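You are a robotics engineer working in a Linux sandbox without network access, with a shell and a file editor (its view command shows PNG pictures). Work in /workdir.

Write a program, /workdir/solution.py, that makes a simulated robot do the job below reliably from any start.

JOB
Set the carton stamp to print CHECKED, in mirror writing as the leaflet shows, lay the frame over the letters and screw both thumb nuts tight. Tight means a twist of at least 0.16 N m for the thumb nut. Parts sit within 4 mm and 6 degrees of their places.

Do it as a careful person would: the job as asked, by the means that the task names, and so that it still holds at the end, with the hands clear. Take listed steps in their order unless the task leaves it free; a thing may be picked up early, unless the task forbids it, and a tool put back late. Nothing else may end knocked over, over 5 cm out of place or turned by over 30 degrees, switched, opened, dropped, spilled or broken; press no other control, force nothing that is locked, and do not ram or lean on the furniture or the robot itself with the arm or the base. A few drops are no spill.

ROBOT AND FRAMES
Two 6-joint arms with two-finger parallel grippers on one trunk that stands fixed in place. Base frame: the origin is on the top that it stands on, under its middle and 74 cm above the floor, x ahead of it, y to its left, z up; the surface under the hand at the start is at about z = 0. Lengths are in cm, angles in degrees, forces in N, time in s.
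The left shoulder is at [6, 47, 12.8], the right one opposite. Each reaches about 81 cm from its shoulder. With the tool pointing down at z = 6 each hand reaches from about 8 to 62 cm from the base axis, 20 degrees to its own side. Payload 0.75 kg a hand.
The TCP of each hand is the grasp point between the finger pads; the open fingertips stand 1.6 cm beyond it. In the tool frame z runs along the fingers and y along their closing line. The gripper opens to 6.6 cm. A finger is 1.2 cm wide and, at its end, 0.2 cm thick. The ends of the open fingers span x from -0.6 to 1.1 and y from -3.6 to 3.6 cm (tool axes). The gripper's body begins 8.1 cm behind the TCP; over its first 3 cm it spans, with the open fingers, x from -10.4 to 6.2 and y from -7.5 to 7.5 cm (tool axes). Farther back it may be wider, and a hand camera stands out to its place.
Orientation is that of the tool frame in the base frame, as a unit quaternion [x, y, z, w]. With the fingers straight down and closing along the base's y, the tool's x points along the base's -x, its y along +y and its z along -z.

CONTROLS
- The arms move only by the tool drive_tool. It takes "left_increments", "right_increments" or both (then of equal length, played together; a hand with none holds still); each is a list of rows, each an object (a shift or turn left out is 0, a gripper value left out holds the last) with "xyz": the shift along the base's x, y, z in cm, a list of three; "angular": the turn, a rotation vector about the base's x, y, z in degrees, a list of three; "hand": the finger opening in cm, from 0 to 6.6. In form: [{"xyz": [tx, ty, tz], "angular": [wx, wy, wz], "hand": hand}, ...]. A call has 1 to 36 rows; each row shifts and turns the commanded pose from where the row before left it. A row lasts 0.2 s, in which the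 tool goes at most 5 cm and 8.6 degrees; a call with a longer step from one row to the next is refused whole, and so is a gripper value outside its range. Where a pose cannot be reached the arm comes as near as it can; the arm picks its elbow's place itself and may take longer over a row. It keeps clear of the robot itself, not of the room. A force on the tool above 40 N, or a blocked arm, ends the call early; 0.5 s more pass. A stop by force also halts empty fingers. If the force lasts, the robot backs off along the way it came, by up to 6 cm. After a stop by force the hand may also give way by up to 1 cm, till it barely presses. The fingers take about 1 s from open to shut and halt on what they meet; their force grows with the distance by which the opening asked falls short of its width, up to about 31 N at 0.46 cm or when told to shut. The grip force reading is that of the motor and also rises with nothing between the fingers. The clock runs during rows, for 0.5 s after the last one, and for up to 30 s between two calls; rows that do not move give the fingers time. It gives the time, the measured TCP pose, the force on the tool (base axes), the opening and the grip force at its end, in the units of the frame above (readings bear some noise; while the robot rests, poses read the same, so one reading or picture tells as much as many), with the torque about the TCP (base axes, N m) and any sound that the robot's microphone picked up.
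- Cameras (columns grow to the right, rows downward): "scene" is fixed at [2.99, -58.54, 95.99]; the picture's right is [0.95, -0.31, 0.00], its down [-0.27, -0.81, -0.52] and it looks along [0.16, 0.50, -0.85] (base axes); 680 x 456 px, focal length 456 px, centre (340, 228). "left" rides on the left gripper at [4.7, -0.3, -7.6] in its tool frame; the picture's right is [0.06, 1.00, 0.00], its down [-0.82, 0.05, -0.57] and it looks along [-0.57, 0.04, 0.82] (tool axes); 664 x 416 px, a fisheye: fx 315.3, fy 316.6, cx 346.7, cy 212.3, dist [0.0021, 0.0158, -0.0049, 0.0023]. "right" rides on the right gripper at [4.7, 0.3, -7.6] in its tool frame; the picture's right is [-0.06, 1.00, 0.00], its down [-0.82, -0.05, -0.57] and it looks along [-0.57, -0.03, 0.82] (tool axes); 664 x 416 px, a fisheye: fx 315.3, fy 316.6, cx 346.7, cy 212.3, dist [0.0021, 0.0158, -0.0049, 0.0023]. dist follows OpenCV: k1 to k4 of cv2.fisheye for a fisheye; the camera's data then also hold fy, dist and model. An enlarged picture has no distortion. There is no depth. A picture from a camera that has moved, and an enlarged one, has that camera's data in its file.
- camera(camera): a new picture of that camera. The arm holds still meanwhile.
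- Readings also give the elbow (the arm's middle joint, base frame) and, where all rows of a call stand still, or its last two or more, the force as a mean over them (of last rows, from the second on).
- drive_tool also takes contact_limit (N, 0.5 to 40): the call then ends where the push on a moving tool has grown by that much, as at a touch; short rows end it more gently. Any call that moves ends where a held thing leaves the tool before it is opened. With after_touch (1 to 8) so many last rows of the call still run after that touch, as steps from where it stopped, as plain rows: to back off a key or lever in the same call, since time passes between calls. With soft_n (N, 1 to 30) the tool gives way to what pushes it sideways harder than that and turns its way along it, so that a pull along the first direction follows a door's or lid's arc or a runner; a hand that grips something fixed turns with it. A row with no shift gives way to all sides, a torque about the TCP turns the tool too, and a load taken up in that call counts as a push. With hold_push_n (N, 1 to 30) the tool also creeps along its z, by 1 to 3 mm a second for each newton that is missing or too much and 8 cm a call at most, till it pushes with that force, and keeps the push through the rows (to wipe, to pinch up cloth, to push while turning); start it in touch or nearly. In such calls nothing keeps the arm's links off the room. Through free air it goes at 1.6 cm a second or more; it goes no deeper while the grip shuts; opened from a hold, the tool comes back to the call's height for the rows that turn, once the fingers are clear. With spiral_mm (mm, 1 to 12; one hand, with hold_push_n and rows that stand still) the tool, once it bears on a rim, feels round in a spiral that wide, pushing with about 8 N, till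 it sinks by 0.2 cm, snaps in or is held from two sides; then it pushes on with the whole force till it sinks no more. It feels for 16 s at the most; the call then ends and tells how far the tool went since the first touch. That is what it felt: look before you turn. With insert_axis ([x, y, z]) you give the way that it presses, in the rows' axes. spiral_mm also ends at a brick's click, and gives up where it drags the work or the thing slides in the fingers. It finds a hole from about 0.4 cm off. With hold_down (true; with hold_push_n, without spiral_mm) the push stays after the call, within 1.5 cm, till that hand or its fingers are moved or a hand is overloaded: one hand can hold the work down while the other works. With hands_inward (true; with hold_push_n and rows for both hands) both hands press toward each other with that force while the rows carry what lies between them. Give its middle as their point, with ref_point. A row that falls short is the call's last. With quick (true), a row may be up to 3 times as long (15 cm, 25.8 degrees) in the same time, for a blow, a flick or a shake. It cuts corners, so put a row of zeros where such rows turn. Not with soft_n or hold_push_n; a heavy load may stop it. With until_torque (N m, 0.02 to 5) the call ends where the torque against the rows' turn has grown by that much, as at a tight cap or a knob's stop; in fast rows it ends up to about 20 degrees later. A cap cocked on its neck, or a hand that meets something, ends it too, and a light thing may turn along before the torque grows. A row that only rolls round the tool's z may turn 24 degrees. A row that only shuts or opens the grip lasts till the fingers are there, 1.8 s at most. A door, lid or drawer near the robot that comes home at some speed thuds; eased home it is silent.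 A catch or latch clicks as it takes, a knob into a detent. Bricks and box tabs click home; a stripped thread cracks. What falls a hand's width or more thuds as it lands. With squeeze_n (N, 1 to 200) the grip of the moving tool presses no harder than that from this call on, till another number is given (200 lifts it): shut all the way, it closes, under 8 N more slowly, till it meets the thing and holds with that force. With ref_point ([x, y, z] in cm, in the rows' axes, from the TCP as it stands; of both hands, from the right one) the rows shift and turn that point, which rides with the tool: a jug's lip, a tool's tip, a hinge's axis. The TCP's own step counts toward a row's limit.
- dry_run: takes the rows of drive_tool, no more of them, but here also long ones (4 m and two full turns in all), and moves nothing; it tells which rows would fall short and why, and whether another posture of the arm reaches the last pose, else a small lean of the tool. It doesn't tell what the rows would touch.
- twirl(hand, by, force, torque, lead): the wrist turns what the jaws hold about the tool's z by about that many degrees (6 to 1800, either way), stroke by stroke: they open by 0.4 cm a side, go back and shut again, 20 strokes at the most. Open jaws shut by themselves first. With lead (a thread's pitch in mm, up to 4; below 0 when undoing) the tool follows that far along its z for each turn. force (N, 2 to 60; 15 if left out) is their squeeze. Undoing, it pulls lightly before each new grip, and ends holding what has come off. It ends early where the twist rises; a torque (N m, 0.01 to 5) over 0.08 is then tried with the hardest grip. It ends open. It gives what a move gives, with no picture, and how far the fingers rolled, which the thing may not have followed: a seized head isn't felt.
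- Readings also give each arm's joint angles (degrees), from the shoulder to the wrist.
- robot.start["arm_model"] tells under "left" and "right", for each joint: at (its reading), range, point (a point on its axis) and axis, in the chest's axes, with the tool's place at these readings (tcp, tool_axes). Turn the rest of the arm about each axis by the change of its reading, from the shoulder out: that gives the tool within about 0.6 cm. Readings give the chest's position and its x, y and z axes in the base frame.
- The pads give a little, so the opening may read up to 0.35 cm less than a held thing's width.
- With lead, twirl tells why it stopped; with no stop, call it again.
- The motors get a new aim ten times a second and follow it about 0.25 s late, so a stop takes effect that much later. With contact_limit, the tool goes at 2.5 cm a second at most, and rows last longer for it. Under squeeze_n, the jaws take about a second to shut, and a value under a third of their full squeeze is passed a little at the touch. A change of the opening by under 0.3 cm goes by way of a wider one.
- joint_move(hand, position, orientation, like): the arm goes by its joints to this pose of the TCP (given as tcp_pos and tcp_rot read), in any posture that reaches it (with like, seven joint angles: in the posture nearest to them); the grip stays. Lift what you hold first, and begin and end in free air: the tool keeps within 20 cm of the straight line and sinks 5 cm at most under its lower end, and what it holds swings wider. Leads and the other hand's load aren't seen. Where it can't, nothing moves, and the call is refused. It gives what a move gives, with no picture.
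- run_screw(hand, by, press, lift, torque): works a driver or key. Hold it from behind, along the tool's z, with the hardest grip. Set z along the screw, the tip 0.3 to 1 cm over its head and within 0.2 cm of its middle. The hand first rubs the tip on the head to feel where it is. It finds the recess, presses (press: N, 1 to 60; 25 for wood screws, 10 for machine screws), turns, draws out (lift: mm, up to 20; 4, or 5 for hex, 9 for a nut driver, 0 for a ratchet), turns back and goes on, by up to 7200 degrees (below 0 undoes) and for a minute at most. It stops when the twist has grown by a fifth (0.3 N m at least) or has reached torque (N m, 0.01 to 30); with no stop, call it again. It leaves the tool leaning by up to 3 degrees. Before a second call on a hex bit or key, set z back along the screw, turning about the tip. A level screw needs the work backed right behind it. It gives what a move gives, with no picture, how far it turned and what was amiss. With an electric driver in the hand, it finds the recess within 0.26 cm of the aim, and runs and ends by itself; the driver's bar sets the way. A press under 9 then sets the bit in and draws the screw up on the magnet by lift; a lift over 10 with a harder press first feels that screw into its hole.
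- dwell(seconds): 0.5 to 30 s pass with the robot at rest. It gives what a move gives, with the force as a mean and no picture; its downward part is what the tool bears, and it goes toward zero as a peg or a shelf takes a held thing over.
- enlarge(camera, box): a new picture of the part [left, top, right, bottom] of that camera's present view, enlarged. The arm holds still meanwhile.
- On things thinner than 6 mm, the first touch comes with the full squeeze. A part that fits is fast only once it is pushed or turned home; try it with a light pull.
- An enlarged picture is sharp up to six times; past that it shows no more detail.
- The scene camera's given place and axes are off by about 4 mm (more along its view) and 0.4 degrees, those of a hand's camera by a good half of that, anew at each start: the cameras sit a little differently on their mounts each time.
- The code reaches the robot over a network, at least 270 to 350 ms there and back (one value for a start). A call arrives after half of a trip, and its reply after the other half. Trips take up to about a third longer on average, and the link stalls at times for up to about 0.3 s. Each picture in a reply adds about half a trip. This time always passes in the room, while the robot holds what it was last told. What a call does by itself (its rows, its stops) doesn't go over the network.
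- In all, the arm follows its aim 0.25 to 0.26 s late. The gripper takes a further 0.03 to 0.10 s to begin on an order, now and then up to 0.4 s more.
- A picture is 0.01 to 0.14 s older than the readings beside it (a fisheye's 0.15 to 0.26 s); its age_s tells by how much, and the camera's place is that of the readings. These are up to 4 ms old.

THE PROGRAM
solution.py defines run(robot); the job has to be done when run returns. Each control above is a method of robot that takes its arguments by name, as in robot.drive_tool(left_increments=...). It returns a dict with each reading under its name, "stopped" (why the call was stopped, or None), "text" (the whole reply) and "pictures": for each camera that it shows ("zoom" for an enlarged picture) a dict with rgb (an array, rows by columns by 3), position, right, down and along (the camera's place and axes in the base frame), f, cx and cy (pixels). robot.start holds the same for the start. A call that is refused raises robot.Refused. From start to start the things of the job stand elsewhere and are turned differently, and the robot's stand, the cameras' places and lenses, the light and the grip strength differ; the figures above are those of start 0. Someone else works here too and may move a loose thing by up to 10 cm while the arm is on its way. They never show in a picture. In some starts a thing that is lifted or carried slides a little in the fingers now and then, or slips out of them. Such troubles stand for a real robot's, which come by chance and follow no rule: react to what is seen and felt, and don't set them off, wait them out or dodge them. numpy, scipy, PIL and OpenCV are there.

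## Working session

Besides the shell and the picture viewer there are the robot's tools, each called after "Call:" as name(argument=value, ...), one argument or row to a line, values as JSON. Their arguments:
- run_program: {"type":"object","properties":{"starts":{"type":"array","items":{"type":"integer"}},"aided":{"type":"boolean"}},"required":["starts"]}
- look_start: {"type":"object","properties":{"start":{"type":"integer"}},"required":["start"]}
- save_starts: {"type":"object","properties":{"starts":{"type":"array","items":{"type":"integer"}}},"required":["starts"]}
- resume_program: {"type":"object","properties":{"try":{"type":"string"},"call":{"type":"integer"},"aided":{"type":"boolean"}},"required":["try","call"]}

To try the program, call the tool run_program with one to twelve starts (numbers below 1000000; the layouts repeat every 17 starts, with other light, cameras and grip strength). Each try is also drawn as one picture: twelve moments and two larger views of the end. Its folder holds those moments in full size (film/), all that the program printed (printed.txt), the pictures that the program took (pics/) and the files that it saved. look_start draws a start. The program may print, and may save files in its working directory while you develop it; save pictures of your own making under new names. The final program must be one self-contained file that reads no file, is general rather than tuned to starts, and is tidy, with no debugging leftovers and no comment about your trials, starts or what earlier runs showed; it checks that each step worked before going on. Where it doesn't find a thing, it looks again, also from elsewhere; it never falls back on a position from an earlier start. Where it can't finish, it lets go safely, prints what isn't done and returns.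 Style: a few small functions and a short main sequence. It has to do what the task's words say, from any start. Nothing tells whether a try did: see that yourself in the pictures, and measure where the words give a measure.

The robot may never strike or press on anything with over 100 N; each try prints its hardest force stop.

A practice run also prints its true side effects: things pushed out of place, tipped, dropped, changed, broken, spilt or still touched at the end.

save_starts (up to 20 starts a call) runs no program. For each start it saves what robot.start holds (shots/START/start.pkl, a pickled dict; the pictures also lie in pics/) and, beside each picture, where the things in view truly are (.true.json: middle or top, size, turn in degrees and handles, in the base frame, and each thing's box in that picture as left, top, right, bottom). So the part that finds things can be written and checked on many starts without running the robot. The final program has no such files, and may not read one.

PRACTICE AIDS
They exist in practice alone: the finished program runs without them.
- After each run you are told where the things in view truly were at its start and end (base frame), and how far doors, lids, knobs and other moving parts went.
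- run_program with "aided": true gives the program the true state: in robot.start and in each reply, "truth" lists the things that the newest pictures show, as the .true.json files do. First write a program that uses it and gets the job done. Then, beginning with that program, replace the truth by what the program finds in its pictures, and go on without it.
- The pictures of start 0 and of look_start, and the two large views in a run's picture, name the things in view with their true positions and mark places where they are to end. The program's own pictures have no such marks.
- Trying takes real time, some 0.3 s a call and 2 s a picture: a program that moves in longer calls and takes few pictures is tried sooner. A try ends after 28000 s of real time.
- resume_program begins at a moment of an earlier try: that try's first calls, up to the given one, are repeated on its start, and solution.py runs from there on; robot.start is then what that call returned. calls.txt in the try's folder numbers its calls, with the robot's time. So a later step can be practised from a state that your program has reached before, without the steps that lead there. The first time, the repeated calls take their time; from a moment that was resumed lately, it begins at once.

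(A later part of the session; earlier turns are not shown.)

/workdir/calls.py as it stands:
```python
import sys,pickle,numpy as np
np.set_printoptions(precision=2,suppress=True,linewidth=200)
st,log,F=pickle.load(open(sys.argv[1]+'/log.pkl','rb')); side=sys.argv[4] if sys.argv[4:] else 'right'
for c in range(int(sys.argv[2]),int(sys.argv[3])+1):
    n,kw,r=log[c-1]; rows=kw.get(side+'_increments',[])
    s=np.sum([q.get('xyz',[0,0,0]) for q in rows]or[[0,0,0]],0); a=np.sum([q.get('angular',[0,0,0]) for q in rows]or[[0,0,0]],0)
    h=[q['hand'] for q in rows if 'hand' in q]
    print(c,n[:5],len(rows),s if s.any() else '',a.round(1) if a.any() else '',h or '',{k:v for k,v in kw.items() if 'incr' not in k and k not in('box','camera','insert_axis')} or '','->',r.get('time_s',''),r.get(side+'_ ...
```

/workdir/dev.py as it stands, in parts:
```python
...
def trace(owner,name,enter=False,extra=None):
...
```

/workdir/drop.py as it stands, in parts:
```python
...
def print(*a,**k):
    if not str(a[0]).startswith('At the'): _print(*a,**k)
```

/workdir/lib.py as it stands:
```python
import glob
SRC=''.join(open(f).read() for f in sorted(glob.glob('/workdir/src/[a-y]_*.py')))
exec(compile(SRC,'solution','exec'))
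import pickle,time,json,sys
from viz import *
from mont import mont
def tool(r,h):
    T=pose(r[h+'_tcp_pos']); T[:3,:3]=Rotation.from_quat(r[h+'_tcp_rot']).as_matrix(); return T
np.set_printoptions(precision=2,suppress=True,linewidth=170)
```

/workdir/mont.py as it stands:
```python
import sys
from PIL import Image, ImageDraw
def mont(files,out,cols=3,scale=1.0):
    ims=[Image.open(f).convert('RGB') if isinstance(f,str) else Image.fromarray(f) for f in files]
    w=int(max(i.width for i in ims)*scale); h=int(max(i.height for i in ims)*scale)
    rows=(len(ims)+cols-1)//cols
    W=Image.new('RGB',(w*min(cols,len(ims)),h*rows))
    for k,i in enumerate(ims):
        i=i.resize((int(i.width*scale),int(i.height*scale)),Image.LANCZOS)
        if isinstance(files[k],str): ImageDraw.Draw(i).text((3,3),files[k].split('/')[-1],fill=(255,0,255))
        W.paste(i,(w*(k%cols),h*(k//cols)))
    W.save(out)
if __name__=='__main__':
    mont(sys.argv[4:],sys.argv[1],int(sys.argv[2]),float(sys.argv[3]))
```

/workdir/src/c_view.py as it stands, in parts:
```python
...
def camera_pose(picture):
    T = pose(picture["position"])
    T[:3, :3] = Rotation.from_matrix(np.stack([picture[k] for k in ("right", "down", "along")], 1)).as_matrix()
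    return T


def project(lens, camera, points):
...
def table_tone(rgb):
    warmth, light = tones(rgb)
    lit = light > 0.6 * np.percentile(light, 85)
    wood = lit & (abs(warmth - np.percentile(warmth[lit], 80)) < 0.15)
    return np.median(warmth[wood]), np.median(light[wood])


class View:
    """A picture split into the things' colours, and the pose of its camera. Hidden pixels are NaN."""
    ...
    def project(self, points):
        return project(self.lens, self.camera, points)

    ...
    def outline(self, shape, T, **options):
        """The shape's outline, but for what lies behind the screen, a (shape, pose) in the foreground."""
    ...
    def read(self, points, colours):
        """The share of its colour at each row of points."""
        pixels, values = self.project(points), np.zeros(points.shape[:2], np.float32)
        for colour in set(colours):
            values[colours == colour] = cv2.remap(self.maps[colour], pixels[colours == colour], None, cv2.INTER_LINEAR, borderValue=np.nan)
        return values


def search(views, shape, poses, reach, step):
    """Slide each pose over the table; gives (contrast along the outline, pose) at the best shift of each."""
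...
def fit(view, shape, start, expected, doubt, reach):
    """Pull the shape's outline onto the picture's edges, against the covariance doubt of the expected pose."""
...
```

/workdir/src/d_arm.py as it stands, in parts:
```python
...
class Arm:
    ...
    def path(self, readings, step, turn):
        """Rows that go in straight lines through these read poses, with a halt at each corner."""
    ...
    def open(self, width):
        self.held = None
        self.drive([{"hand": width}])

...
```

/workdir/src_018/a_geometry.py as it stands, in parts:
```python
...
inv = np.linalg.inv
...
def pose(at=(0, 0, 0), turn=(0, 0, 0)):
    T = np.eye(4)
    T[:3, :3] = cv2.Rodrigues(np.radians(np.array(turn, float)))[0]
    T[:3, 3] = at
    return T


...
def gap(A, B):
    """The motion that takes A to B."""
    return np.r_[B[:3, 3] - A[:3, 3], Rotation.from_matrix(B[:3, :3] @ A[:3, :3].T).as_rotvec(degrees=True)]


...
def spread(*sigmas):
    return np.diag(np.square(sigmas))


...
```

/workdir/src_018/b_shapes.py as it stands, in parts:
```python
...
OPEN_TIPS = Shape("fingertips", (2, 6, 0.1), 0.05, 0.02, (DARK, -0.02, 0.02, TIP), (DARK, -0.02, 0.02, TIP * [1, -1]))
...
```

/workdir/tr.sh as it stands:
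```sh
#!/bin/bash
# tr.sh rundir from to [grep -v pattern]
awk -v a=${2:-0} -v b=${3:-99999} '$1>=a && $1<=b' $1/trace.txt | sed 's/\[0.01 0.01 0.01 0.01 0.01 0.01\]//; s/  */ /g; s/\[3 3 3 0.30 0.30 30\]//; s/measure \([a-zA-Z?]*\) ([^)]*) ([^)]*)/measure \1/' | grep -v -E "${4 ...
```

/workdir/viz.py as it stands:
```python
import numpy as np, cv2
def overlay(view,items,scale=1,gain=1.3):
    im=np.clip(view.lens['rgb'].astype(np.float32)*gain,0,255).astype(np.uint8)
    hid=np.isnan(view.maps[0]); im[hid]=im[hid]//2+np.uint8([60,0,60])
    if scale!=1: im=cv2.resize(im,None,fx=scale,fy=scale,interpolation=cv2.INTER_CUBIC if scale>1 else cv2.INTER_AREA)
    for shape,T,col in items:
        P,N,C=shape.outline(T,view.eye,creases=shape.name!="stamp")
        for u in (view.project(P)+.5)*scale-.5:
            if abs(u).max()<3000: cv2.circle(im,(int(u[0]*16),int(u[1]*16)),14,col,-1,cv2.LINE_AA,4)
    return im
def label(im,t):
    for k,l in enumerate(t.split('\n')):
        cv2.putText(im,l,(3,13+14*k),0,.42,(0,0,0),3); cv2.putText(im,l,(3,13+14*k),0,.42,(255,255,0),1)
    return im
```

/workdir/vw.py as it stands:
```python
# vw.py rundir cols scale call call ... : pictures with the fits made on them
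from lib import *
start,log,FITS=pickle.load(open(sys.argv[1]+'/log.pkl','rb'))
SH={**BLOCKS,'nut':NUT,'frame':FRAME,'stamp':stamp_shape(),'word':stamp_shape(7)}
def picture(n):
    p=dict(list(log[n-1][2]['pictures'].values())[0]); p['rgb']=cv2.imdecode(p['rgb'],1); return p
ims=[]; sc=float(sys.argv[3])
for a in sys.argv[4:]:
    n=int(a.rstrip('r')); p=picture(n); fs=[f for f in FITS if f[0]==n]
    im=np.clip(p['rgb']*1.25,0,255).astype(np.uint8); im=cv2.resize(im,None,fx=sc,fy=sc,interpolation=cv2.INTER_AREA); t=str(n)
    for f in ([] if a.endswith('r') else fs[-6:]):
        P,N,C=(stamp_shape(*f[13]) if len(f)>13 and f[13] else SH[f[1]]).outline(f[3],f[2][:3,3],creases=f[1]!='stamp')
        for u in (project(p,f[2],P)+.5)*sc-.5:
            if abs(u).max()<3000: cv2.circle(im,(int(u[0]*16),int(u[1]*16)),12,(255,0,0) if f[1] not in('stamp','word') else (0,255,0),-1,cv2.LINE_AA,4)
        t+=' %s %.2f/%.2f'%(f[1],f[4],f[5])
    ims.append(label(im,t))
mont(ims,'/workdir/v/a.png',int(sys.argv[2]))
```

View /workdir/v/a.png

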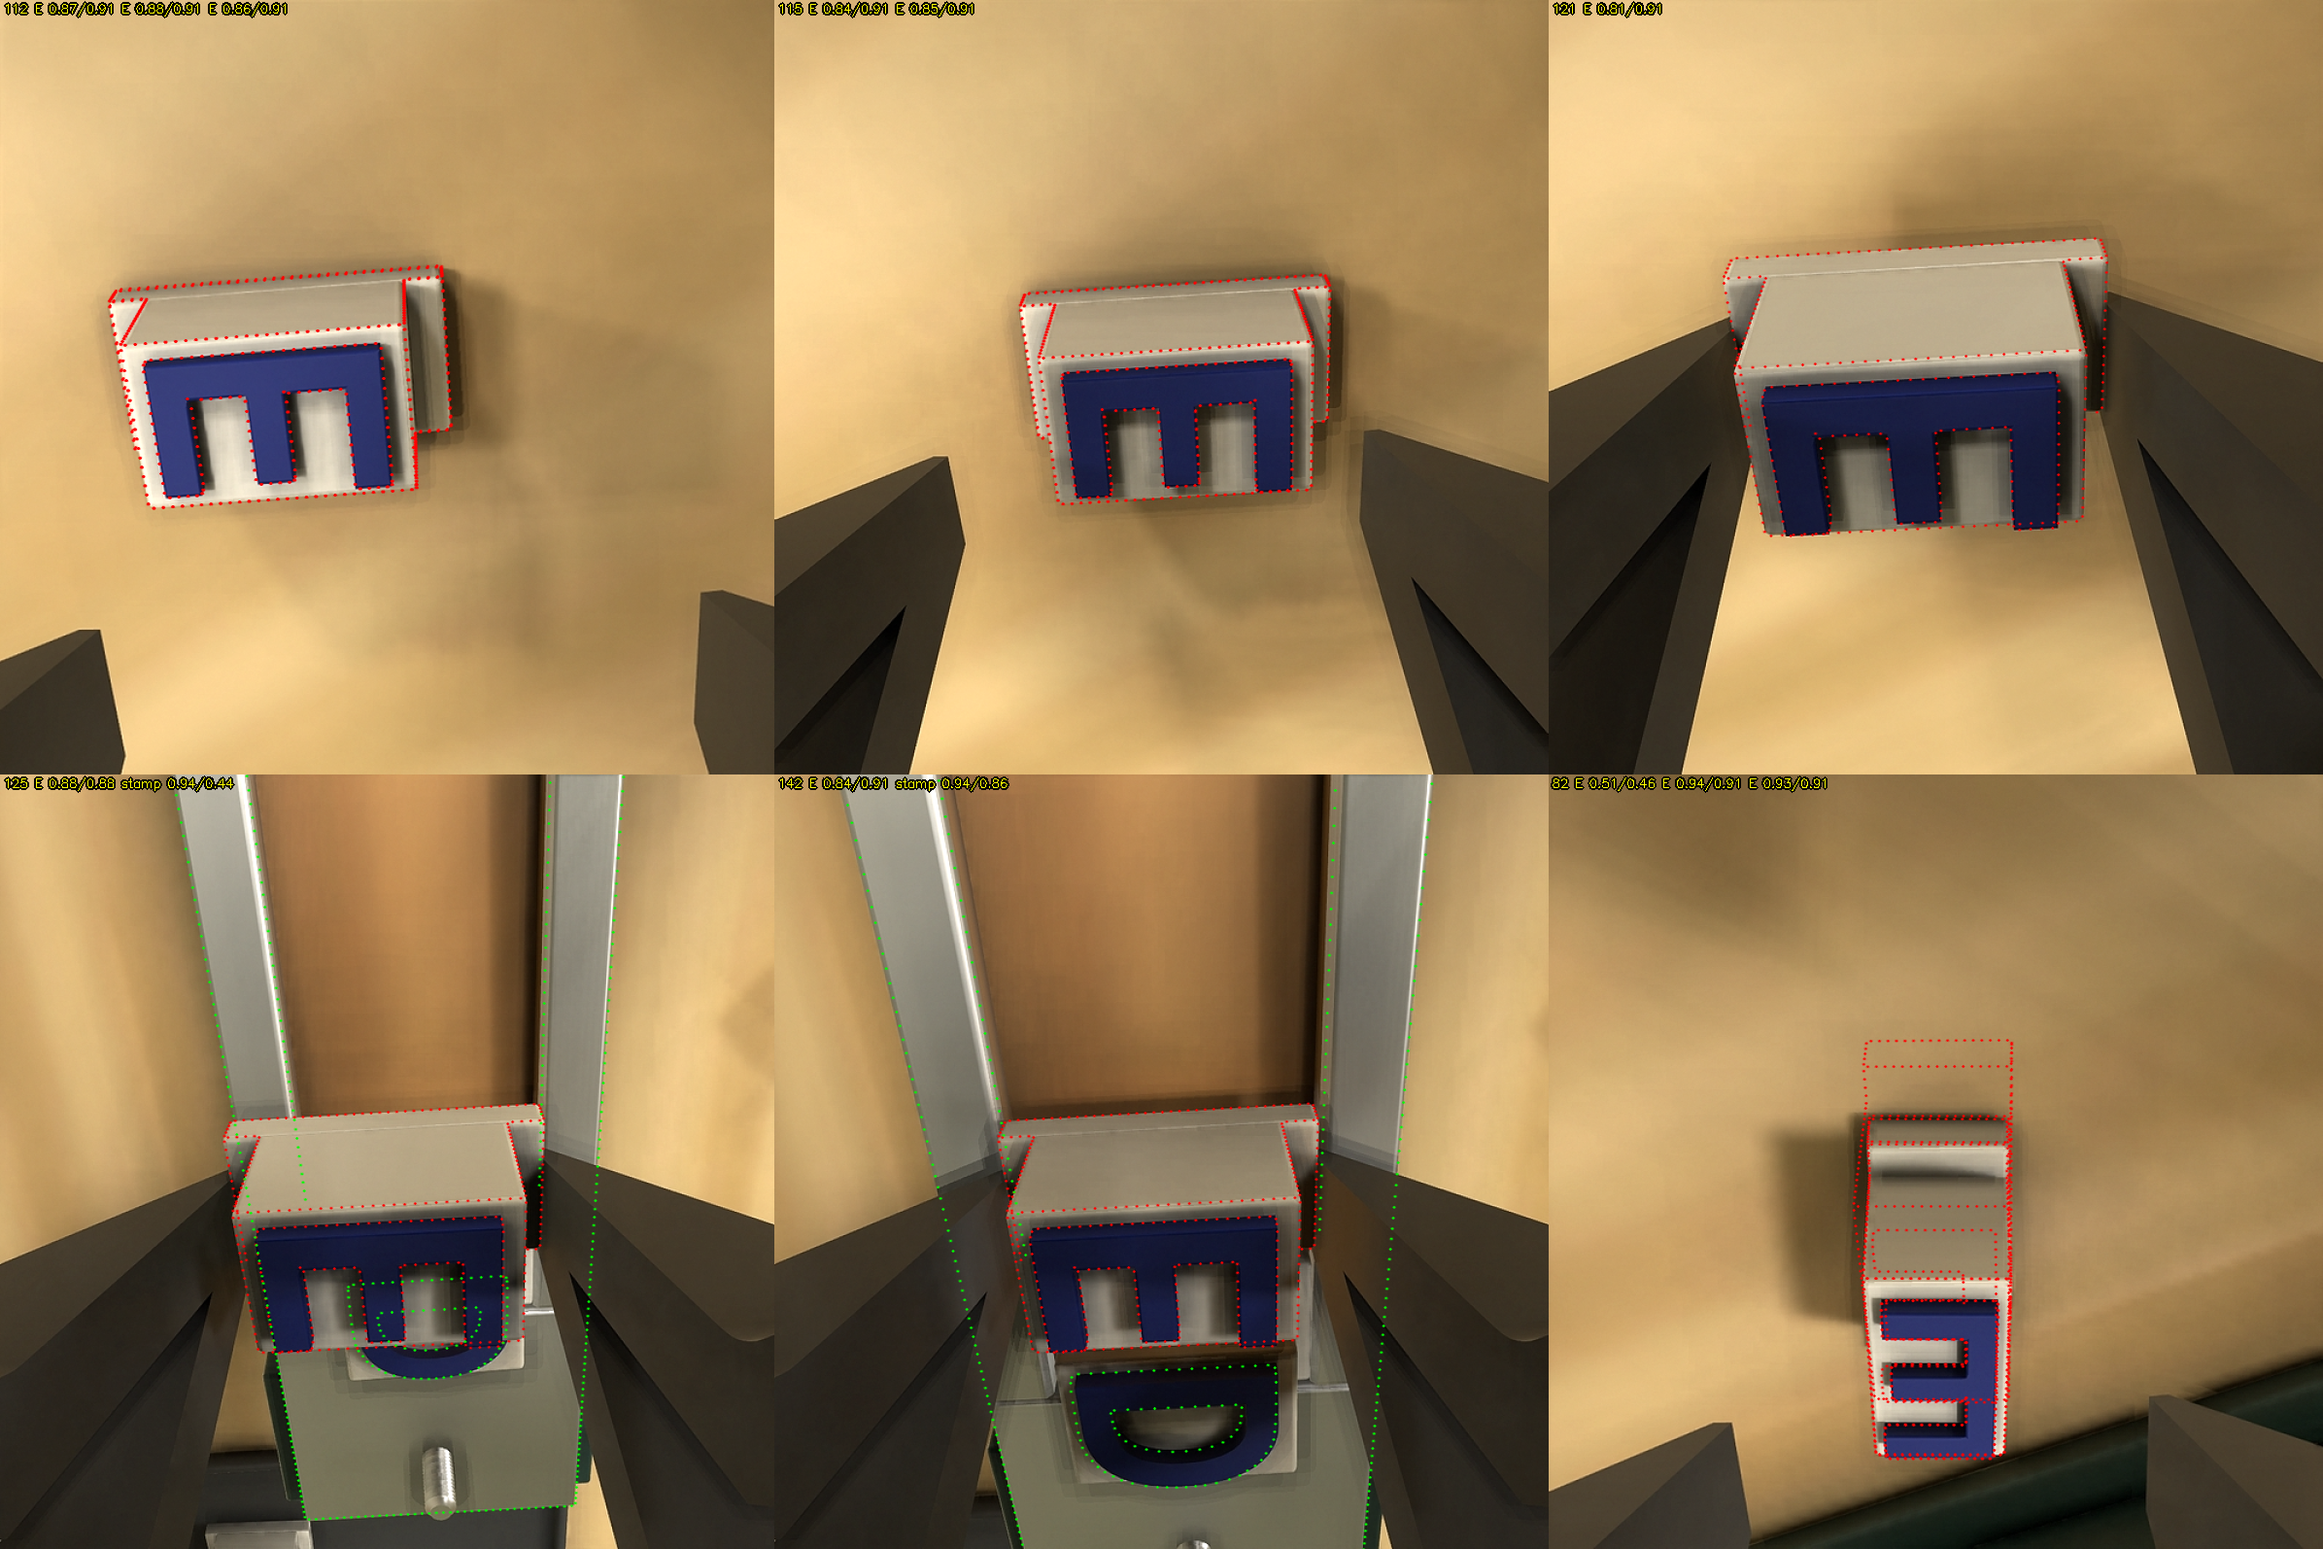

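```bash
cd /workdir; cat > t29.py <<'E'
from lib import *
import glob,re,os
ims=[]
seen=set()
for d in sorted(glob.glob('runs/01[4689]_start*'))[::-1]:
    n=d.split('start')[1]
    if n in seen or not os.path.exists(d+'/log.pkl'): continue
    seen.add(n)
    start=pickle.load(open(d+'/log.pkl','rb'))[0]
    tr=open(d+'/trace.txt').read()
    for side in ('right','left'):
        p=start['pictures'][side]; rd=tool(start,side); tone=table_tone(p['rgb'])
        view,tips=View(p,inv(rd)@camera_pose(p),tone),pose((0,0,1.6))
        s=fit(view,OPEN_TIPS,search([view],OPEN_TIPS,[tips],0.6,0.1)[0][1],tips,spread(*[0.3]*6),0.3)
        ys=[float(m.split()[1]) for m in re.findall(r'measure_held %s = None #\d+ sh\S+ grip \[([^\]]*)\]'%side,tr)]
        print(n,side,gap(tips,s.pose),'sh%.2f'%s.share,'w',start[side+'_grip_width'],'grip y %.2f'%np.median(ys) if ys else '')
        if n in('44','43'):
            im=cv2.resize(p['rgb'],None,fx=2,fy=2,interpolation=cv2.INTER_CUBIC)
            for u in (view.project(OPEN_TIPS.outline(s.pose,view.eye)[0])+.5)*2-.5: cv2.circle(im,(int(u[0]),int(u[1])),1,(255,0,0),-1)
            ims.append(label(im[150:600,300:1100].copy(),n+side))
mont(ims,'v/a.png',2)
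E
python3 t29.py
```

```text
44 right [-0.18 -0.02 -0.02 -0.09 -0.    0.23] sh0.56 w 6.6 
44 left [ 0.12 -0.02 -0.43  0.03  0.   -0.13] sh0.66 w 6.62 
43 right [ 0.13  0.28 -0.33 -0.    0.    0.  ] sh0.58 w 6.59 
43 left [ 0.49 -0.15 -0.13 -0.    0.   -0.04] sh0.53 w 6.58 
40 right [ 0.1   0.21 -0.41  0.02  0.   -0.  ] sh0.64 w 6.6 
40 left [ 0.31  0.22  0.02  0.01  0.   -0.09] sh0.50 w 6.58 
38 right [-0.13  0.04  0.28  0.06  0.   -0.13] sh0.66 w 6.6 
38 left [-0.29 -0.18 -0.    0.02 -0.   -0.08] sh0.66 w 6.6 
36 right [-0.01 -0.17  0.11  0.02  0.   -0.  ] sh0.60 w 6.59 
36 left [ 0.06  0.1  -0.49  0.    0.   -0.08] sh0.61 w 6.63 
35 right [-0.1   0.1   0.14  0.03  0.   -0.07] sh0.66 w 6.6 
35 left [-0.12 -0.08 -0.01  0.06  0.   -0.17] sh0.66 w 6.59 
34 right [ 0.    0.09  0.11  0.01  0.   -0.  ] sh0.62 w 6.6 
34 left [ 0.08 -0.12  0.34 -0.    0.   -0.01] sh0.58 w 6.62 
30 right [ 0.02 -0.08  0.3  -0.01  0.    0.07] sh0.66 w 6.62 
30 left [ 0.48  0.03 -0.33  0.01  0.   -0.09] sh0.66 w 6.6 
32 right [ 0.02 -0.04  0.05  0.02  0.    0.01] sh0.66 w 6.6 
32 left [-0.12  0.23  0.24  0.04 -0.   -0.16] sh0.66 w 6.61 
28 right [ 0.32 -0.17 -0.31  0.03 -0.    0.  ] sh0.58 w 6.6 
28 left [ 0.34 -0.15 -0.2   0.05  0.01 -0.15] sh0.66 w 6.58 
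27 right [ 0.2  -0.07  0.12 -0.03 -0.    0.12] sh0.53 w 6.59 
27 left [-0.09 -0.09  0.36 -0.01  0.    0.01] sh0.63 w 6.58 
24 right [ 0.01 -0.03  0.01 -0.01  0.    0.07] sh0.66 w 6.59 
24 left [ 0.11  0.15  0.1   0.03  0.   -0.12] sh0.66 w 6.59 
20 right [ 0.49  0.2  -0.22  0.    0.01  0.01] sh0.66 w 6.58 
20 left [ 0.11 -0.18 -0.15 -0.04  0.01  0.08] sh0.66 w 6.63 
25 right [ 0.15 -0.04  0.31  0.01  0.   -0.01] sh0.65 w 6.6 
25 left [ 0.03 -0.26  0.06  0.03  0.01 -0.08] sh0.63 w 6.56 
22 right [-0.14  0.26  0.26  0.05  0.   -0.13] sh0.64 w 6.61 
22 left [ 0.44 -0.08 -0.18 -0.02  0.   -0.  ] sh0.66 w 6.59 
31 right [ 0.15  0.09  0.24 -0.02  0.    0.07] sh0.66 w 6.58 
31 left [ 0.12  0.04 -0.    0.04  0.   -0.16] sh0.56 w 6.6 
29 right [ 0.16  0.28 -0.22  0.05  0.01 -0.12] sh0.66 w 6.6 
29 left [ 0.21 -0.15  0.46 -0.03  0.    0.08] sh0.43 w 6.63 
26 right [ 0.22 -0.05 -0.19 -0.01  0.    0.08] sh0.57 w 6.6 
26 left [ 0.32 -0.16 -0.09  0.04  0.01 -0.15] sh0.66 w 6.58 
23 right [ 0.34 -0.06 -0.36  0.02  0.    0.03] sh0.63 w 6.6 
23 left [ 0.08  0.2   0.34  0.07 -0.   -0.23] sh0.54 w 6.61 
21 right [ 0.03 -0.08 -0.02  0.03  0.   -0.02] sh0.66 w 6.62 
21 left [ 0.14 -0.24 -0.06 -0.01  0.01  0.04] sh0.66 w 6.59 
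19 right [ 0.73 -0.13 -0.46  0.   -0.    0.08] sh0.58 w 6.6 
19 left [ 0.01 -0.04  0.12  0.05  0.   -0.15] sh0.60 w 6.62 
17 right [ 0.35  0.03  0.02 -0.01  0.    0.07] sh0.58 w 6.6 
17 left [ 0.03 -0.15 -0.09  0.03  0.   -0.11] sh0.66 w 6.6 
```

View /workdir/v/a.png

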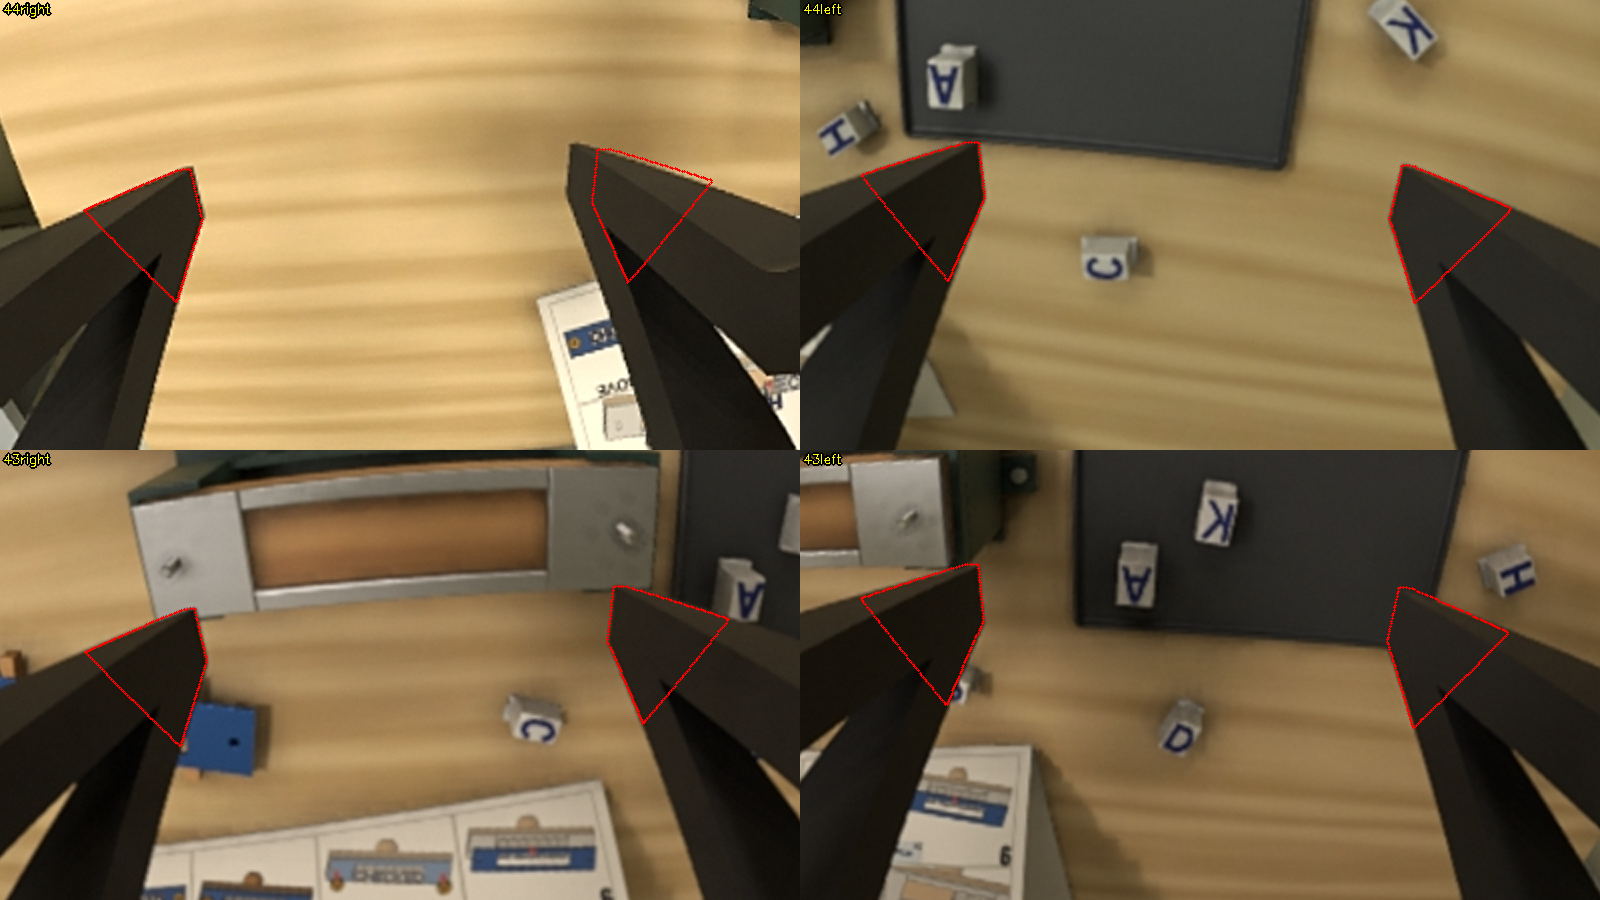

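```bash
cd /workdir; cat runs/01[89]*/trace.txt | grep " close " | awk '{print $NF}' | sort -n | uniq -c | tr '\n' ' ' | sed 's/  */ /g'; echo; ./tr.sh runs/019_start36 683 860 "measure |inspect|reaches|read_letter" 190 | head -110
```

```text
 1 1.52 1 1.54 2 1.56 2 1.57 1 1.61 1 1.64 1 1.65 3 1.66 2 1.67 1 1.69 2 1.76 1 1.82 1 1.91 1 1.94 1 1.95 1 2.31 3 2.32 4 2.33 10 2.34 9 2.35 18 2.36 17 2.37 17 2.38 11 2.39 17 2.40 16 2.41 19 2.42 37 2.43 31 2.44 24 2.45 4 2.46 1 2.64 2 2.65 8 2.66 16 2.67 31 2.68 24 2.69 19 2.70 9 2.71 1 2.72 1 3.16 2 3.47 4 3.48 3 3.49 1 3.50 2 5.09 5 5.11 2 5.12 2 5.13 1 5.14 
 683 1123.2 < screw_nut = None 
 683 1123.2 > screw_nut nut (-9.95 0.00 1.00 y0.0 t0.0)
 683 1123.2 > find nut (-9.95 0.00 1.00 y0.0 t0.0)
 683 1123.2 < find = nut(38.10 -5.39 0.56 y0.6 t1.8) 
 683 1123.2 > approach nut(38.10 -5.39 0.56 y0.6 t1.8) (-9.95 0.00 1.00 y0.0 t0.0)
 688 1138.5 move right (40.07 -5.93 8.61 y160.4 t166.4) 0.80 = None n1 miss [ 0.12 0.03 -0.57 -0.29 0.38 0.09] F [0.6, 0.5, 1.2]
 690 1138.5 < approach = Pick(4.04 right hand(0.41 -0.15 1.23 y160.0 t165.0) True) 
 696 1149.7 move right (39.32 -5.84 4.60 y170.5 t165.0) 0.15 = None n6 miss [-0.14 -0.05 0.47 -0.12 0.15 0.06] F [4.0, 4.1, -0.2]
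 701 1155.6 move right (38.61 -5.67 1.91 y177.4 t165.0) 0.10 = None n4 miss [ 0.04 0.02 0.08 0.29 -0.21 -0.11] F [-3.3, -3.4, -0.2]
 702 1157.0 close right = None w 2.31
 704 1158.5 measure_held right = None #704 sh0.91 grip [ 0.03 0.01 1.34 2.91 -16.2 -20.13]
 707 1166.0 move right (29.78 -0.50 15.48 y109.6 t163.6) 0.50 = None n1 miss [ 0.14 0.11 0.01 0.24 -0.05 0.51] F [1.5, 4.1, -0.1]
 708 1166.0 measure_held right = None #708 sh0.94 grip [ 0.05 0.03 1.34 3.07 -16.63 -20.11]
 708 1166.0 observe right = (-9.89 -0.13 5.04 y39.5 t0.6) [-9.89 -0.13 5.04 -0.24 -0.6 39.47]
 715 1174.7 sink right (29.77 -0.53 13.76 y109.6 t163.2) 0.45 = None n7 miss [-0.04 -0. -0.05 -0.4 0.22 -0.16] F [0.0, -0.3, 0.2]
 716 1174.7 measure_held right = None #716 sh0.92 grip [ 0.07 0.03 1.32 3.37 -16.92 -20.11]
 716 1174.7 observe right = (-9.98 0.03 3.45 y40.2 t0.1) [-9.98 0.03 3.45 0.08 -0.04 40.24]
 719 1178.8 sink right (29.77 -0.52 12.84 y109.6 t162.8) 0.25 = None n3 miss [-0.02 0.01 -0.04 0.18 0.17 0.34] F [1.6, 1.2, 0.2]
 720 1178.8 measure_held right = None #720 sh0.93 grip [ 0.08 0.03 1.31 3.57 -16.99 -20.04]
 720 1178.8 observe right = (-9.97 0.02 2.53 y39.7 t0.3) [-9.97 0.02 2.53 -0.12 -0.33 39.67]
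 726 1186.3 sink right (29.77 -0.52 11.03 y109.7 t162.7) 0.25 = None n6 miss [ 0.09 -0.12 -1.45 -0.22 0.45 0. ] F [-0.9, 1.1, 8.5]
 727 1186.3 measure_held right = None #727 sh0.92 grip [ 0.06 0.03 1.31 3.57 -17.07 -20. ]
 727 1186.3 observe right = (-10.10 -0.09 2.14 y40.0 t0.5) [-10.1 -0.09 2.14 0.5 -0.03 40. ]
 729 1189.7 move right (29.77 -0.55 14.63 y109.7 t162.6) 0.40 = None n2 miss [-0.2 0.11 0.35 0.45 -0.25 0.14] F [-1.6, -1.8, -1.1]
 730 1189.7 measure_held right = None #730 sh0.93 grip [ 0.07 0.03 1.32 3.68 -16.9 -19.99]
 730 1189.7 observe right = (-9.84 0.19 3.91 y39.9 t0.6) [-9.84 0.19 3.91 -0.57 -0.17 39.91]
 732 1192.7 sink right (29.77 -0.55 13.74 y109.8 t162.8) 0.45 = None n2 miss [-0.09 -0.05 0.43 -0. -0.22 0.14] F [2.1, 2.6, -0.5]
 733 1192.7 measure_held right = None #733 sh0.93 grip [ 0.06 0.02 1.33 3.86 -17.09 -19.93]
 733 1192.7 observe right = (-9.99 0.08 2.96 y39.8 t0.4) [-9.99 0.08 2.96 -0.37 -0.15 39.84]
 736 1197.1 sink right (29.77 -0.43 12.85 y109.9 t162.6) 0.25 = None n3 miss [ 0.18 -0.02 0.15 -0.12 -0.11 -0.41] F [1.9, 2.9, 0.3]
 737 1197.1 measure_held right = None #737 sh0.92 grip [ 0.05 0.02 1.34 3.79 -17.05 -19.89]
 737 1197.1 observe right = (-10.09 -0.18 2.33 y40.4 t0.2) [-10.09 -0.18 2.33 -0.02 0.2 40.39]
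 747 1208.7 sink right (29.77 -0.42 11.06 y109.9 t162.6) 0.25 = None n10 miss [-0.06 -0.01 -1.35 -0.19 0.01 0.04] F [-0.4, -3.0, 6.2]
 748 1208.7 measure_held right = None #748 sh0.93 grip [ 0.06 0.02 1.33 3.79 -17.16 -19.85]
 748 1208.7 observe right = (-10.08 0.06 2.06 y40.0 t0.1) [-10.08 0.06 2.06 0.07 0.07 39.95]
 754 1216.2 ! move the right hand does not get to its goal
 754 1216.2 ! screw_nut the right hand does not get to its goal
 754 1216.2 > recover (-9.95 0.00 1.00 y0.0 t0.0)
 754 1216.2 > set_down right (-9.95 0.00 1.00 y0.0 t0.0)
 760 1234.2 move right (15.46 -4.05 3.05 y-79.9 t162.5) 0.30 = None n2 miss [-0.03 0.06 -0.04 -0.09 0.22 0.42] F [-0.2, 0.3, -0.4]
 761 1237.9 press right 2 14 = None tool (15.50 -4.01 1.81 y-80.4 t162.6) F [-0.3, -1.4, 9.0] | 
 763 1240.5 < set_down = None 
 763 1240.5 < recover = None 
 763 1240.5 > screw_nut nut (-9.95 0.00 1.00 y0.0 t0.0)
 763 1240.5 > find nut (-9.95 0.00 1.00 y0.0 t0.0)
 763 1240.5 < find = nut(15.54 -4.46 0.60 y120.0 t0.0) 
 763 1240.5 > approach nut(15.54 -4.46 0.60 y120.0 t0.0) (-9.95 0.00 1.00 y0.0 t0.0)
 769 1263.6 move left (15.46 -4.40 8.90 y-40.0 t180.0) 0.80 = None n1 miss [ 0.03 0.18 0.56 -0.64 -0.14 0.43] F [0.8, -4.7, -0.1]
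 771 1263.6 < approach = Pick(0.31 left hand(0.09 0.03 1.30 y-160.0 t180.0) True) 
 774 1272.5 move left (15.42 -4.59 4.78 y-39.0 t180.0) 0.15 = None n3 miss [ 0.02 -0.03 0.06 -0.13 0.06 -0.04] F [0.2, 3.6, -0.4]
 777 1276.3 move left (15.39 -4.59 1.73 y-46.0 t180.0) 0.10 = None n2 miss [-0.06 -0.04 0.12 0.13 0.03 -0.04] F [0.5, -0.6, 4.6]
 778 1277.7 close left = None w 2.38
 780 1279.2 measure_held left = None #780 sh0.92 grip [ 0.07 0.01 1.13 0.32 -0. 20.07]
 784 1287.9 move left (29.59 -0.13 15.33 y29.9 t179.7) 0.50 = None n2 miss [-0.06 -0.05 0.27 -0.02 -0.12 -0.25] F [2.6, -6.2, 0.3]
 785 1287.9 measure_held left = None #785 sh0.91 grip [ 0.06 0.01 1.14 -0.07 -0.59 20.09]
 785 1287.9 observe left = (-9.99 0.04 4.82 y-79.6 t0.8) [ -9.99 0.04 4.82 -0.1 -0.81 -79.58]
 790 1294.2 sink left (29.59 -0.14 13.64 y29.9 t179.4) 0.45 = None n5 miss [0.02 0.06 0.18 0.41 0.23 0.06] F [1.4, -4.5, 0.8]
 791 1294.2 measure_held left = None #791 sh0.91 grip [ 0.06 0. 1.14 -0.08 -0.77 20.11]
 791 1294.2 observe left = (-9.90 -0.03 3.22 y-80.0 t0.5) [ -9.9 -0.03 3.22 0.4 -0.36 -80.01]
 797 1301.8 sink left (29.60 -0.11 12.74 y29.9 t179.2) 0.25 = None n6 miss [-0.04 0.02 -0.03 0.02 0.04 0.01] F [-0.8, -1.5, 0.4]
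 798 1301.8 measure_held left = None #798 sh0.91 grip [ 0.07 -0. 1.13 0.08 -0.6 20.14]
 798 1301.8 observe left = (-9.99 0.06 2.55 y-80.0 t0.2) [ -9.99 0.06 2.55 -0.01 0.23 -80. ]
 804 1309.4 sink left (29.59 -0.12 10.93 y30.0 t179.4) 0.25 = None n6 miss [-0.05 -0.03 -1.17 0.12 -0.03 -0.01] F [1.5, -0.9, 6.4]
 805 1309.4 measure_held left = None #805 sh0.91 grip [ 0.08 -0.01 1.11 0.04 -0.61 20.17]
 805 1309.4 observe left = (-10.03 0.06 1.91 y-80.0 t0.2) [-10.03 0.06 1.91 0.09 -0.17 -79.99]
 806 1311.6 move left (29.58 -0.18 14.51 y30.0 t179.4) 0.40 = None n1 miss [ 0.14 -0.13 0.37 -0.24 -0.24 0.14] F [-2.7, 4.3, -2.7]
 807 1311.6 measure_held left = None #807 sh0.92 grip [ 0.06 0. 1.13 -0.22 -1.11 20.21]
 807 1311.6 observe left = (-10.06 -0.16 3.91 y-80.1 t0.6) [-10.06 -0.16 3.91 -0.39 -0.58 -80.13]
 809 1315.1 sink left (29.59 -0.17 13.63 y30.0 t178.9) 0.45 = None n2 miss [-0.05 0.1 -0. 0.12 0.43 -0.07] F [0.3, -0.6, 0.2]
 810 1315.1 measure_held left = None #810 sh0.92 grip [ 0.06 0. 1.14 -0.38 -1.17 20.24]
 810 1315.1 observe left = (-9.85 0.05 3.39 y-79.9 t0.5) [ -9.85 0.05 3.39 0.55 0.05 -79.94]
 812 1318.4 sink left (29.60 -0.05 12.74 y30.1 t178.8) 0.25 = None n2 miss [ 0.14 0.07 -0.06 -0.15 -0.18 -0.09] F [0.9, -1.7, 0.7]
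 813 1318.4 measure_held left = None #813 sh0.92 grip [ 0.07 -0. 1.12 -0.15 -1.15 20.25]
 813 1318.4 observe left = (-10.01 -0.14 2.58 y-79.9 t0.4) [-10.01 -0.14 2.58 -0.47 0.13 -79.91]
 819 1325.6 sink left (29.59 -0.06 10.92 y30.1 t178.8) 0.25 = None n6 miss [-0.05 0.03 -1.18 0.35 0.18 -0.1 ] F [2.4, -3.7, 4.9]
 820 1325.6 measure_held left = None #820 sh0.91 grip [ 0.08 -0. 1.11 -0.06 -0.82 20.29]
 820 1325.6 observe left = (-10.05 0.07 1.91 y-79.9 t0.5) [-10.05 0.07 1.91 0.48 0.16 -79.91]
 821 1328.1 move left (29.58 -0.18 14.51 y30.1 t179.2) 0.40 = None n1 miss [ 0.13 -0.32 0.12 -0.49 -0.19 -0.3 ] F [-1.3, 4.8, -1.3]
 822 1328.1 measure_held left = None #822 sh0.92 grip [ 0.06 0. 1.13 -0.28 -1.21 20.3 ]
 822 1328.1 observe left = (-10.27 -0.15 4.16 y-79.7 t0.5) [-10.27 -0.15 4.16 -0.53 -0.21 -79.69]
 824 1331.2 sink left (29.59 -0.17 13.63 y30.1 t178.8) 0.45 = None n2 miss [-0.12 0.15 0.09 0.38 0.11 0.17] F [1.6, -2.1, 2.2]
 825 1331.2 measure_held left = None #825 sh0.92 grip [ 0.05 0. 1.14 -0.38 -1.3 20.36]
 825 1331.2 observe left = (-9.79 0.13 3.29 y-80.2 t0.5) [ -9.79 0.13 3.29 0.4 -0.39 -80.22]
 829 1336.4 sink left (29.60 -0.22 12.74 y30.2 t178.7) 0.25 = None n4 miss [ 0.08 0. 0.03 -0.2 -0.03 0.1 ] F [0.0, -0.7, 0.6]
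 830 1336.4 measure_held left = None #830 sh0.92 grip [ 0.07 -0.01 1.13 -0.24 -1.15 20.41]
 830 1336.4 observe left = (-9.93 -0.08 2.49 y-80.1 t0.4) [ -9.93 -0.08 2.49 -0.21 0.36 -80.13]
 839 1347.1 sink left (29.59 -0.22 10.92 y30.2 t178.8) 0.25 = None n9 miss [ 0.08 0.01 -0.68 -0.01 0.04 0.22] F [-1.4, -1.3, 9.4]
 840 1347.1 measure_held left = None #840 sh0.91 grip [ 0.09 -0. 1.08 0. -1.07 20.42]
 840 1347.1 observe left = (-9.90 -0.06 1.45 y-80.2 t0.3) [ -9.9 -0.06 1.45 -0.18 0.24 -80.23]
 846 1361.2 move left (29.61 -0.18 12.70 y-95.2 t180.0) 0.30 = None n3 miss [-0.02 0.02 0.19 0.16 0.04 -0.41] F [1.6, -5.1, -0.2]
 847 1361.2 check left nut(-9.90 -0.06 1.45 y-80.2 t0.3) (-9.95 0.00 1.00 y0.0 t0.0) [0.30 0.30 0.90 8 8 180] = None #847 sh0.95 miss [-0.01 -0. 0.43 0.03 -0.3 -0.01]
 850 1365.2 sink left (29.68 -0.11 11.98 y-95.2 t180.0) 0.20 = None n3 miss [ 0.07 -0.05 -0.03 0.05 -0.06 0.46] F [3.3, -5.1, -0.1]
 851 1367.4 close left 12 = None w 2.37
 852 1375.4 roll left 288 8 0.10 = None tool (29.85 -0.06 12.53 y-23.3 t177.6) j6 -140 w 2.37 twist 0.06 F [3.0, -5.4, 3.7]
 856 1387.4 move left (29.68 -0.11 12.68 y-95.2 t180.0) 0.30 = None n3 miss [-0.14 -0.07 0.03 -0.05 -0.62 -0.18] F [3.0, -4.9, 0.4]
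 857 1387.4 ! check the nut does not sit in its place
 857 1387.4 ! screw_nut the nut does not sit in its place
 857 1387.4 > recover (-9.95 0.00 1.00 y0.0 t0.0)
```

```bash
cd /workdir; python3 vw.py runs/019_start36 4 0.7 727 748 805 840 847r 857r 857 861r; python3 calls.py runs/019_start36 830 857 left | cut -c1-200;  python3 calls.py runs/019_start36 745 756 right | cut -c1-200; ./tr.sh runs/019_start36 857 875 XXX 200 | head -30
```

```text
830 enlar 0     ->      [33.06  1.67 20.62]
831 drive 1 [ 0.06 -0.01 -0.25] [-0.3  0.   0.1]   -> 1338.4 [29.47, -1.04, 12.86] [-0.6, -1.1, 1.3] 2.34  
832 drive 1 [ 0.06 -0.01 -0.25] [-0.2  0.1  0.1]   -> 1339.5 [29.59, -1.07, 12.68] [-0.3, -0.7, 0.5] 2.34  
833 drive 1 [-0.03  0.01 -0.25] [ 0.  -0.1 -0. ]   -> 1340.6 [29.56, -1.05, 12.32] [0.9, -0.9, 0.5] 2.34  
834 drive 1 [-0.01  0.   -0.25] [ 0.  -0.1 -0. ]   -> 1341.8 [29.47, -1.06, 11.88] [0.5, -1.4, 4.1] 2.34  
835 drive 1 [ 0.06  0.01 -0.25] [-0.  -0.2 -0. ]   -> 1342.8 [29.47, -1.06, 11.88] [-0.1, -3.0, 8.1] 2.34  
836 drive 1 [0.06 0.01 0.  ] [ 0.1 -0.1 -0.1]   -> 1343.9 [29.47, -1.05, 11.88] [0.6, -2.4, 6.9] 2.34  
837 drive 1 [0.06 0.   0.  ] [ 0.1 -0.1 -0. ]   -> 1344.9 [29.48, -1.06, 11.88] [0.5, -1.2, 6.7] 2.34  
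838 drive 1 [0.05 0.01 0.  ] [ 0.1 -0.1 -0. ]   -> 1346.0 [29.47, -1.06, 11.88] [-2.3, 1.2, 4.2] 2.34  
839 drive 1 [ 0.06  0.01 -0.25] [-0.   0.   0.1]   -> 1347.1 [29.47, -1.06, 11.87] [-1.4, -1.3, 9.4] 2.34  
840 enlar 0     ->      [33.05  1.68 19.53]
841 drive 1   [3.8]  -> 1349.5 [29.86, -0.93, 11.74] [-0.1, -0.5, 1.2] 3.83  
842 drive 2 [0. 0. 2.]    -> 1350.8 [29.79, -0.8, 13.17] [-1.6, 3.8, -1.0] 3.83  
843 drive 1   [3.8]  -> 1351.9 [29.79, -0.82, 13.21] [-2.3, 3.6, -0.8] 3.83  
844 drive 32 [-0.24 -0.14 -0.26] [-11.8   8.  234.1]   -> 1359.2 [29.53, -0.97, 12.87] [0.9, -2.6, 1.4] 3.83  
845 drive 1 [0.02 0.01 0.08] [-1.5 -1.7  0.6]   -> 1360.2 [29.67, -0.89, 11.91] [2.1, -5.6, 0.0] 3.83  
846 drive 1 [-0.12 -0.07  0.88] [-1.  -0.7 -0.6]   -> 1361.2 [29.57, -0.98, 12.76] [1.6, -5.1, -0.2] 3.83  
847 enlar 0     ->      [29.05 -5.39 20.48]
848 drive 1 [ 0.08  0.08 -0.2 ] [ 0.1 -0.1 -0.3]   -> 1363.1 [29.61, -0.95, 12.72] [2.2, -4.4, 0.3] 3.83  
849 drive 1 [ 0.06  0.06 -0.2 ] [ 0.1  0.1 -0.1]   -> 1364.1 [29.6, -0.93, 12.53] [2.3, -5.5, 1.2] 3.83  
850 drive 1 [ 0.06  0.05 -0.2 ] [ 0.1  0.1 -0.1]   -> 1365.2 [29.62, -0.81, 12.26] [3.3, -5.1, -0.1] 3.83  
851 drive 1   [0] {'squeeze_n': 12} -> 1367.4 [29.58, -0.72, 12.32] [-0.1, 0.8, -0.3] 2.37  
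852 drive 36 [ 0.   -0.   -0.08] [  10.4  -10.  -287.6]  {'until_torque': 0.08} -> 1375.4 [29.84, -0.84, 12.79] [3.0, -5.4, 3.7] 2.37  
853 drive 1   [3.8]  -> 1376.8 [29.8, -0.82, 12.76] [1.1, -3.2, 0.8] 3.77  
854 drive 36 [-0.1  -0.03  0.16] [-14.7   6.2 265.8]   -> 1384.9 [29.62, -0.81, 12.22] [1.7, -6.3, 0.1] 3.77  
855 drive 3 [-0.01 -0.    0.01] [-1.   0.8 22.2]   -> 1386.3 [29.63, -0.84, 12.19] [2.9, -3.9, -0.1] 3.77  
856 drive 1 [ 0.06 -0.02  0.74] [-0.9 -1.9  0.2]   -> 1387.4 [29.83, -0.79, 12.9] [3.0, -4.9, 0.4] 3.77  
857 enlar 0     ->      [29.33 -5.21 20.56]
745 drive 1 [-0.06  0.01  0.  ] [-0.2  0.   0.3]   -> 1206.6 [30.18, 0.02, 12.59] [0.4, -1.8, 9.2] 2.31  
746 drive 1 [-0.06  0.    0.  ] [-0.2  0.1  0.2]   -> 1207.7 [30.17, 0.03, 12.59] [-0.9, -1.8, 6.0] 2.31  
747 drive 1 [-0.05 -0.    0.  ] [-0.1 -0.   0.1]   -> 1208.7 [30.17, 0.03, 12.59] [-0.4, -3.0, 6.2] 2.31  
748 enlar 0     ->      [29.39  1.97 21.26]
749 drive 2 [-0.04 -0.13  2.24] [-0.1  0.1  0.1]   -> 1210.9 [29.61, -0.28, 13.46] [-1.7, -2.1, -1.7] 2.31  
750 drive 1 [0.52 0.18 0.63] [ 1.7 -0.9 -0.8]   -> 1212.0 [30.04, -0.04, 13.62] [0.0, -1.1, -1.1] 2.31  
751 drive 1 [ 0.09 -0.06  0.16] [ 0.7 -0.4 -0.3]   -> 1213.1 [30.21, 0.23, 13.69] [2.6, 3.4, 0.0] 2.31  
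752 drive 1 [-0.08 -0.33  0.07] [ 0.   0.1 -0.1]   -> 1214.1 [30.15, -0.07, 13.58] [2.7, 3.7, -0.5] 2.31  
753 drive 1 [-0.02 -0.03 -0.11] [0.1 0.1 0.2]   -> 1215.2 [30.2, -0.16, 13.54] [2.1, 3.6, 0.5] 2.31  
754 drive 1 [-0.07  0.06 -0.04] [-0.   0.   0.2]   -> 1216.2 [30.2, -0.18, 13.49] [2.3, 4.2, -0.5] 2.31  
755 dry_r 9 [-14.83  -3.27 -11.99] [-28.9 -11.3 167.9]   ->      
756 drive 2 [0.   0.   4.81] [-0.  0. -0.]   -> 1224.3 [30.09, -0.17, 17.81] [-0.1, 0.3, -2.1] 2.31  
 857 1387.4 measure stamp (29.65 -10.07 9.10 y-90.2 t0.0) [0.02 0.02 0.02 0.10 0.10 0.10] 1.00 = (29.65 -10.07 9.10 y-90.2 t0.0) #857 sh0.90 e [-0.01 0.74 -0.22 1.87 2.25 1.64]
 857 1387.4 ! check the nut does not sit in its place
 857 1387.4 ! screw_nut the nut does not sit in its place
 857 1387.4 > recover (-9.95 0.00 1.00 y0.0 t0.0)
 864 1402.2 recognise [30.17 -0.03 9.7 ] nut [[8.90 [0 0 0]]] 0.80 [0] = nut(30.10 0.04 9.62 y-0.2 t2.4) sh0.70 bl0.00 seen1.00 #862
 864 1402.2 recognise [30.43 0.05 9.7 ] nut [[8.90 [0 0 0]]] 0.80 [0] = nut(30.33 0.04 9.62 y0.3 t2.8) sh0.80 bl0.00 seen1.00 #864
 864 1402.2 recognise [ 49.84 -14.99 1.8 ] ? [[0.00 [0 90 0]] [0.00 [0 -90 0]] [0.00 [102 0 0]] [0.00 [-102 0 0]] [0.00 [180 0 0]]] 0.90 range(0, 360, 15) = None #864
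 864 1402.2 < recover = None 
 864 1402.2 > screw_nut nut (-9.95 0.00 1.00 y0.0 t0.0)
 864 1402.2 > find nut (-9.95 0.00 1.00 y0.0 t0.0)Traceback (most recent call last):
  File "/workdir/vw.py", line 9, in <module>
    n=int(a.rstrip('r')); p=picture(n); fs=[f for f in FITS if f[0]==n]
                            ~~~~~~~^^^
  File "/workdir/vw.py", line 6, in picture
    p=dict(list(log[n-1][2]['pictures'].values())[0]); p['rgb']=cv2.imdecode(p['rgb'],1); return p
           ~~~~~~~~~~~~~~~~~~~~~~~~~~~~~~~~~~~~~~^^^
IndexError: list index out of range
```

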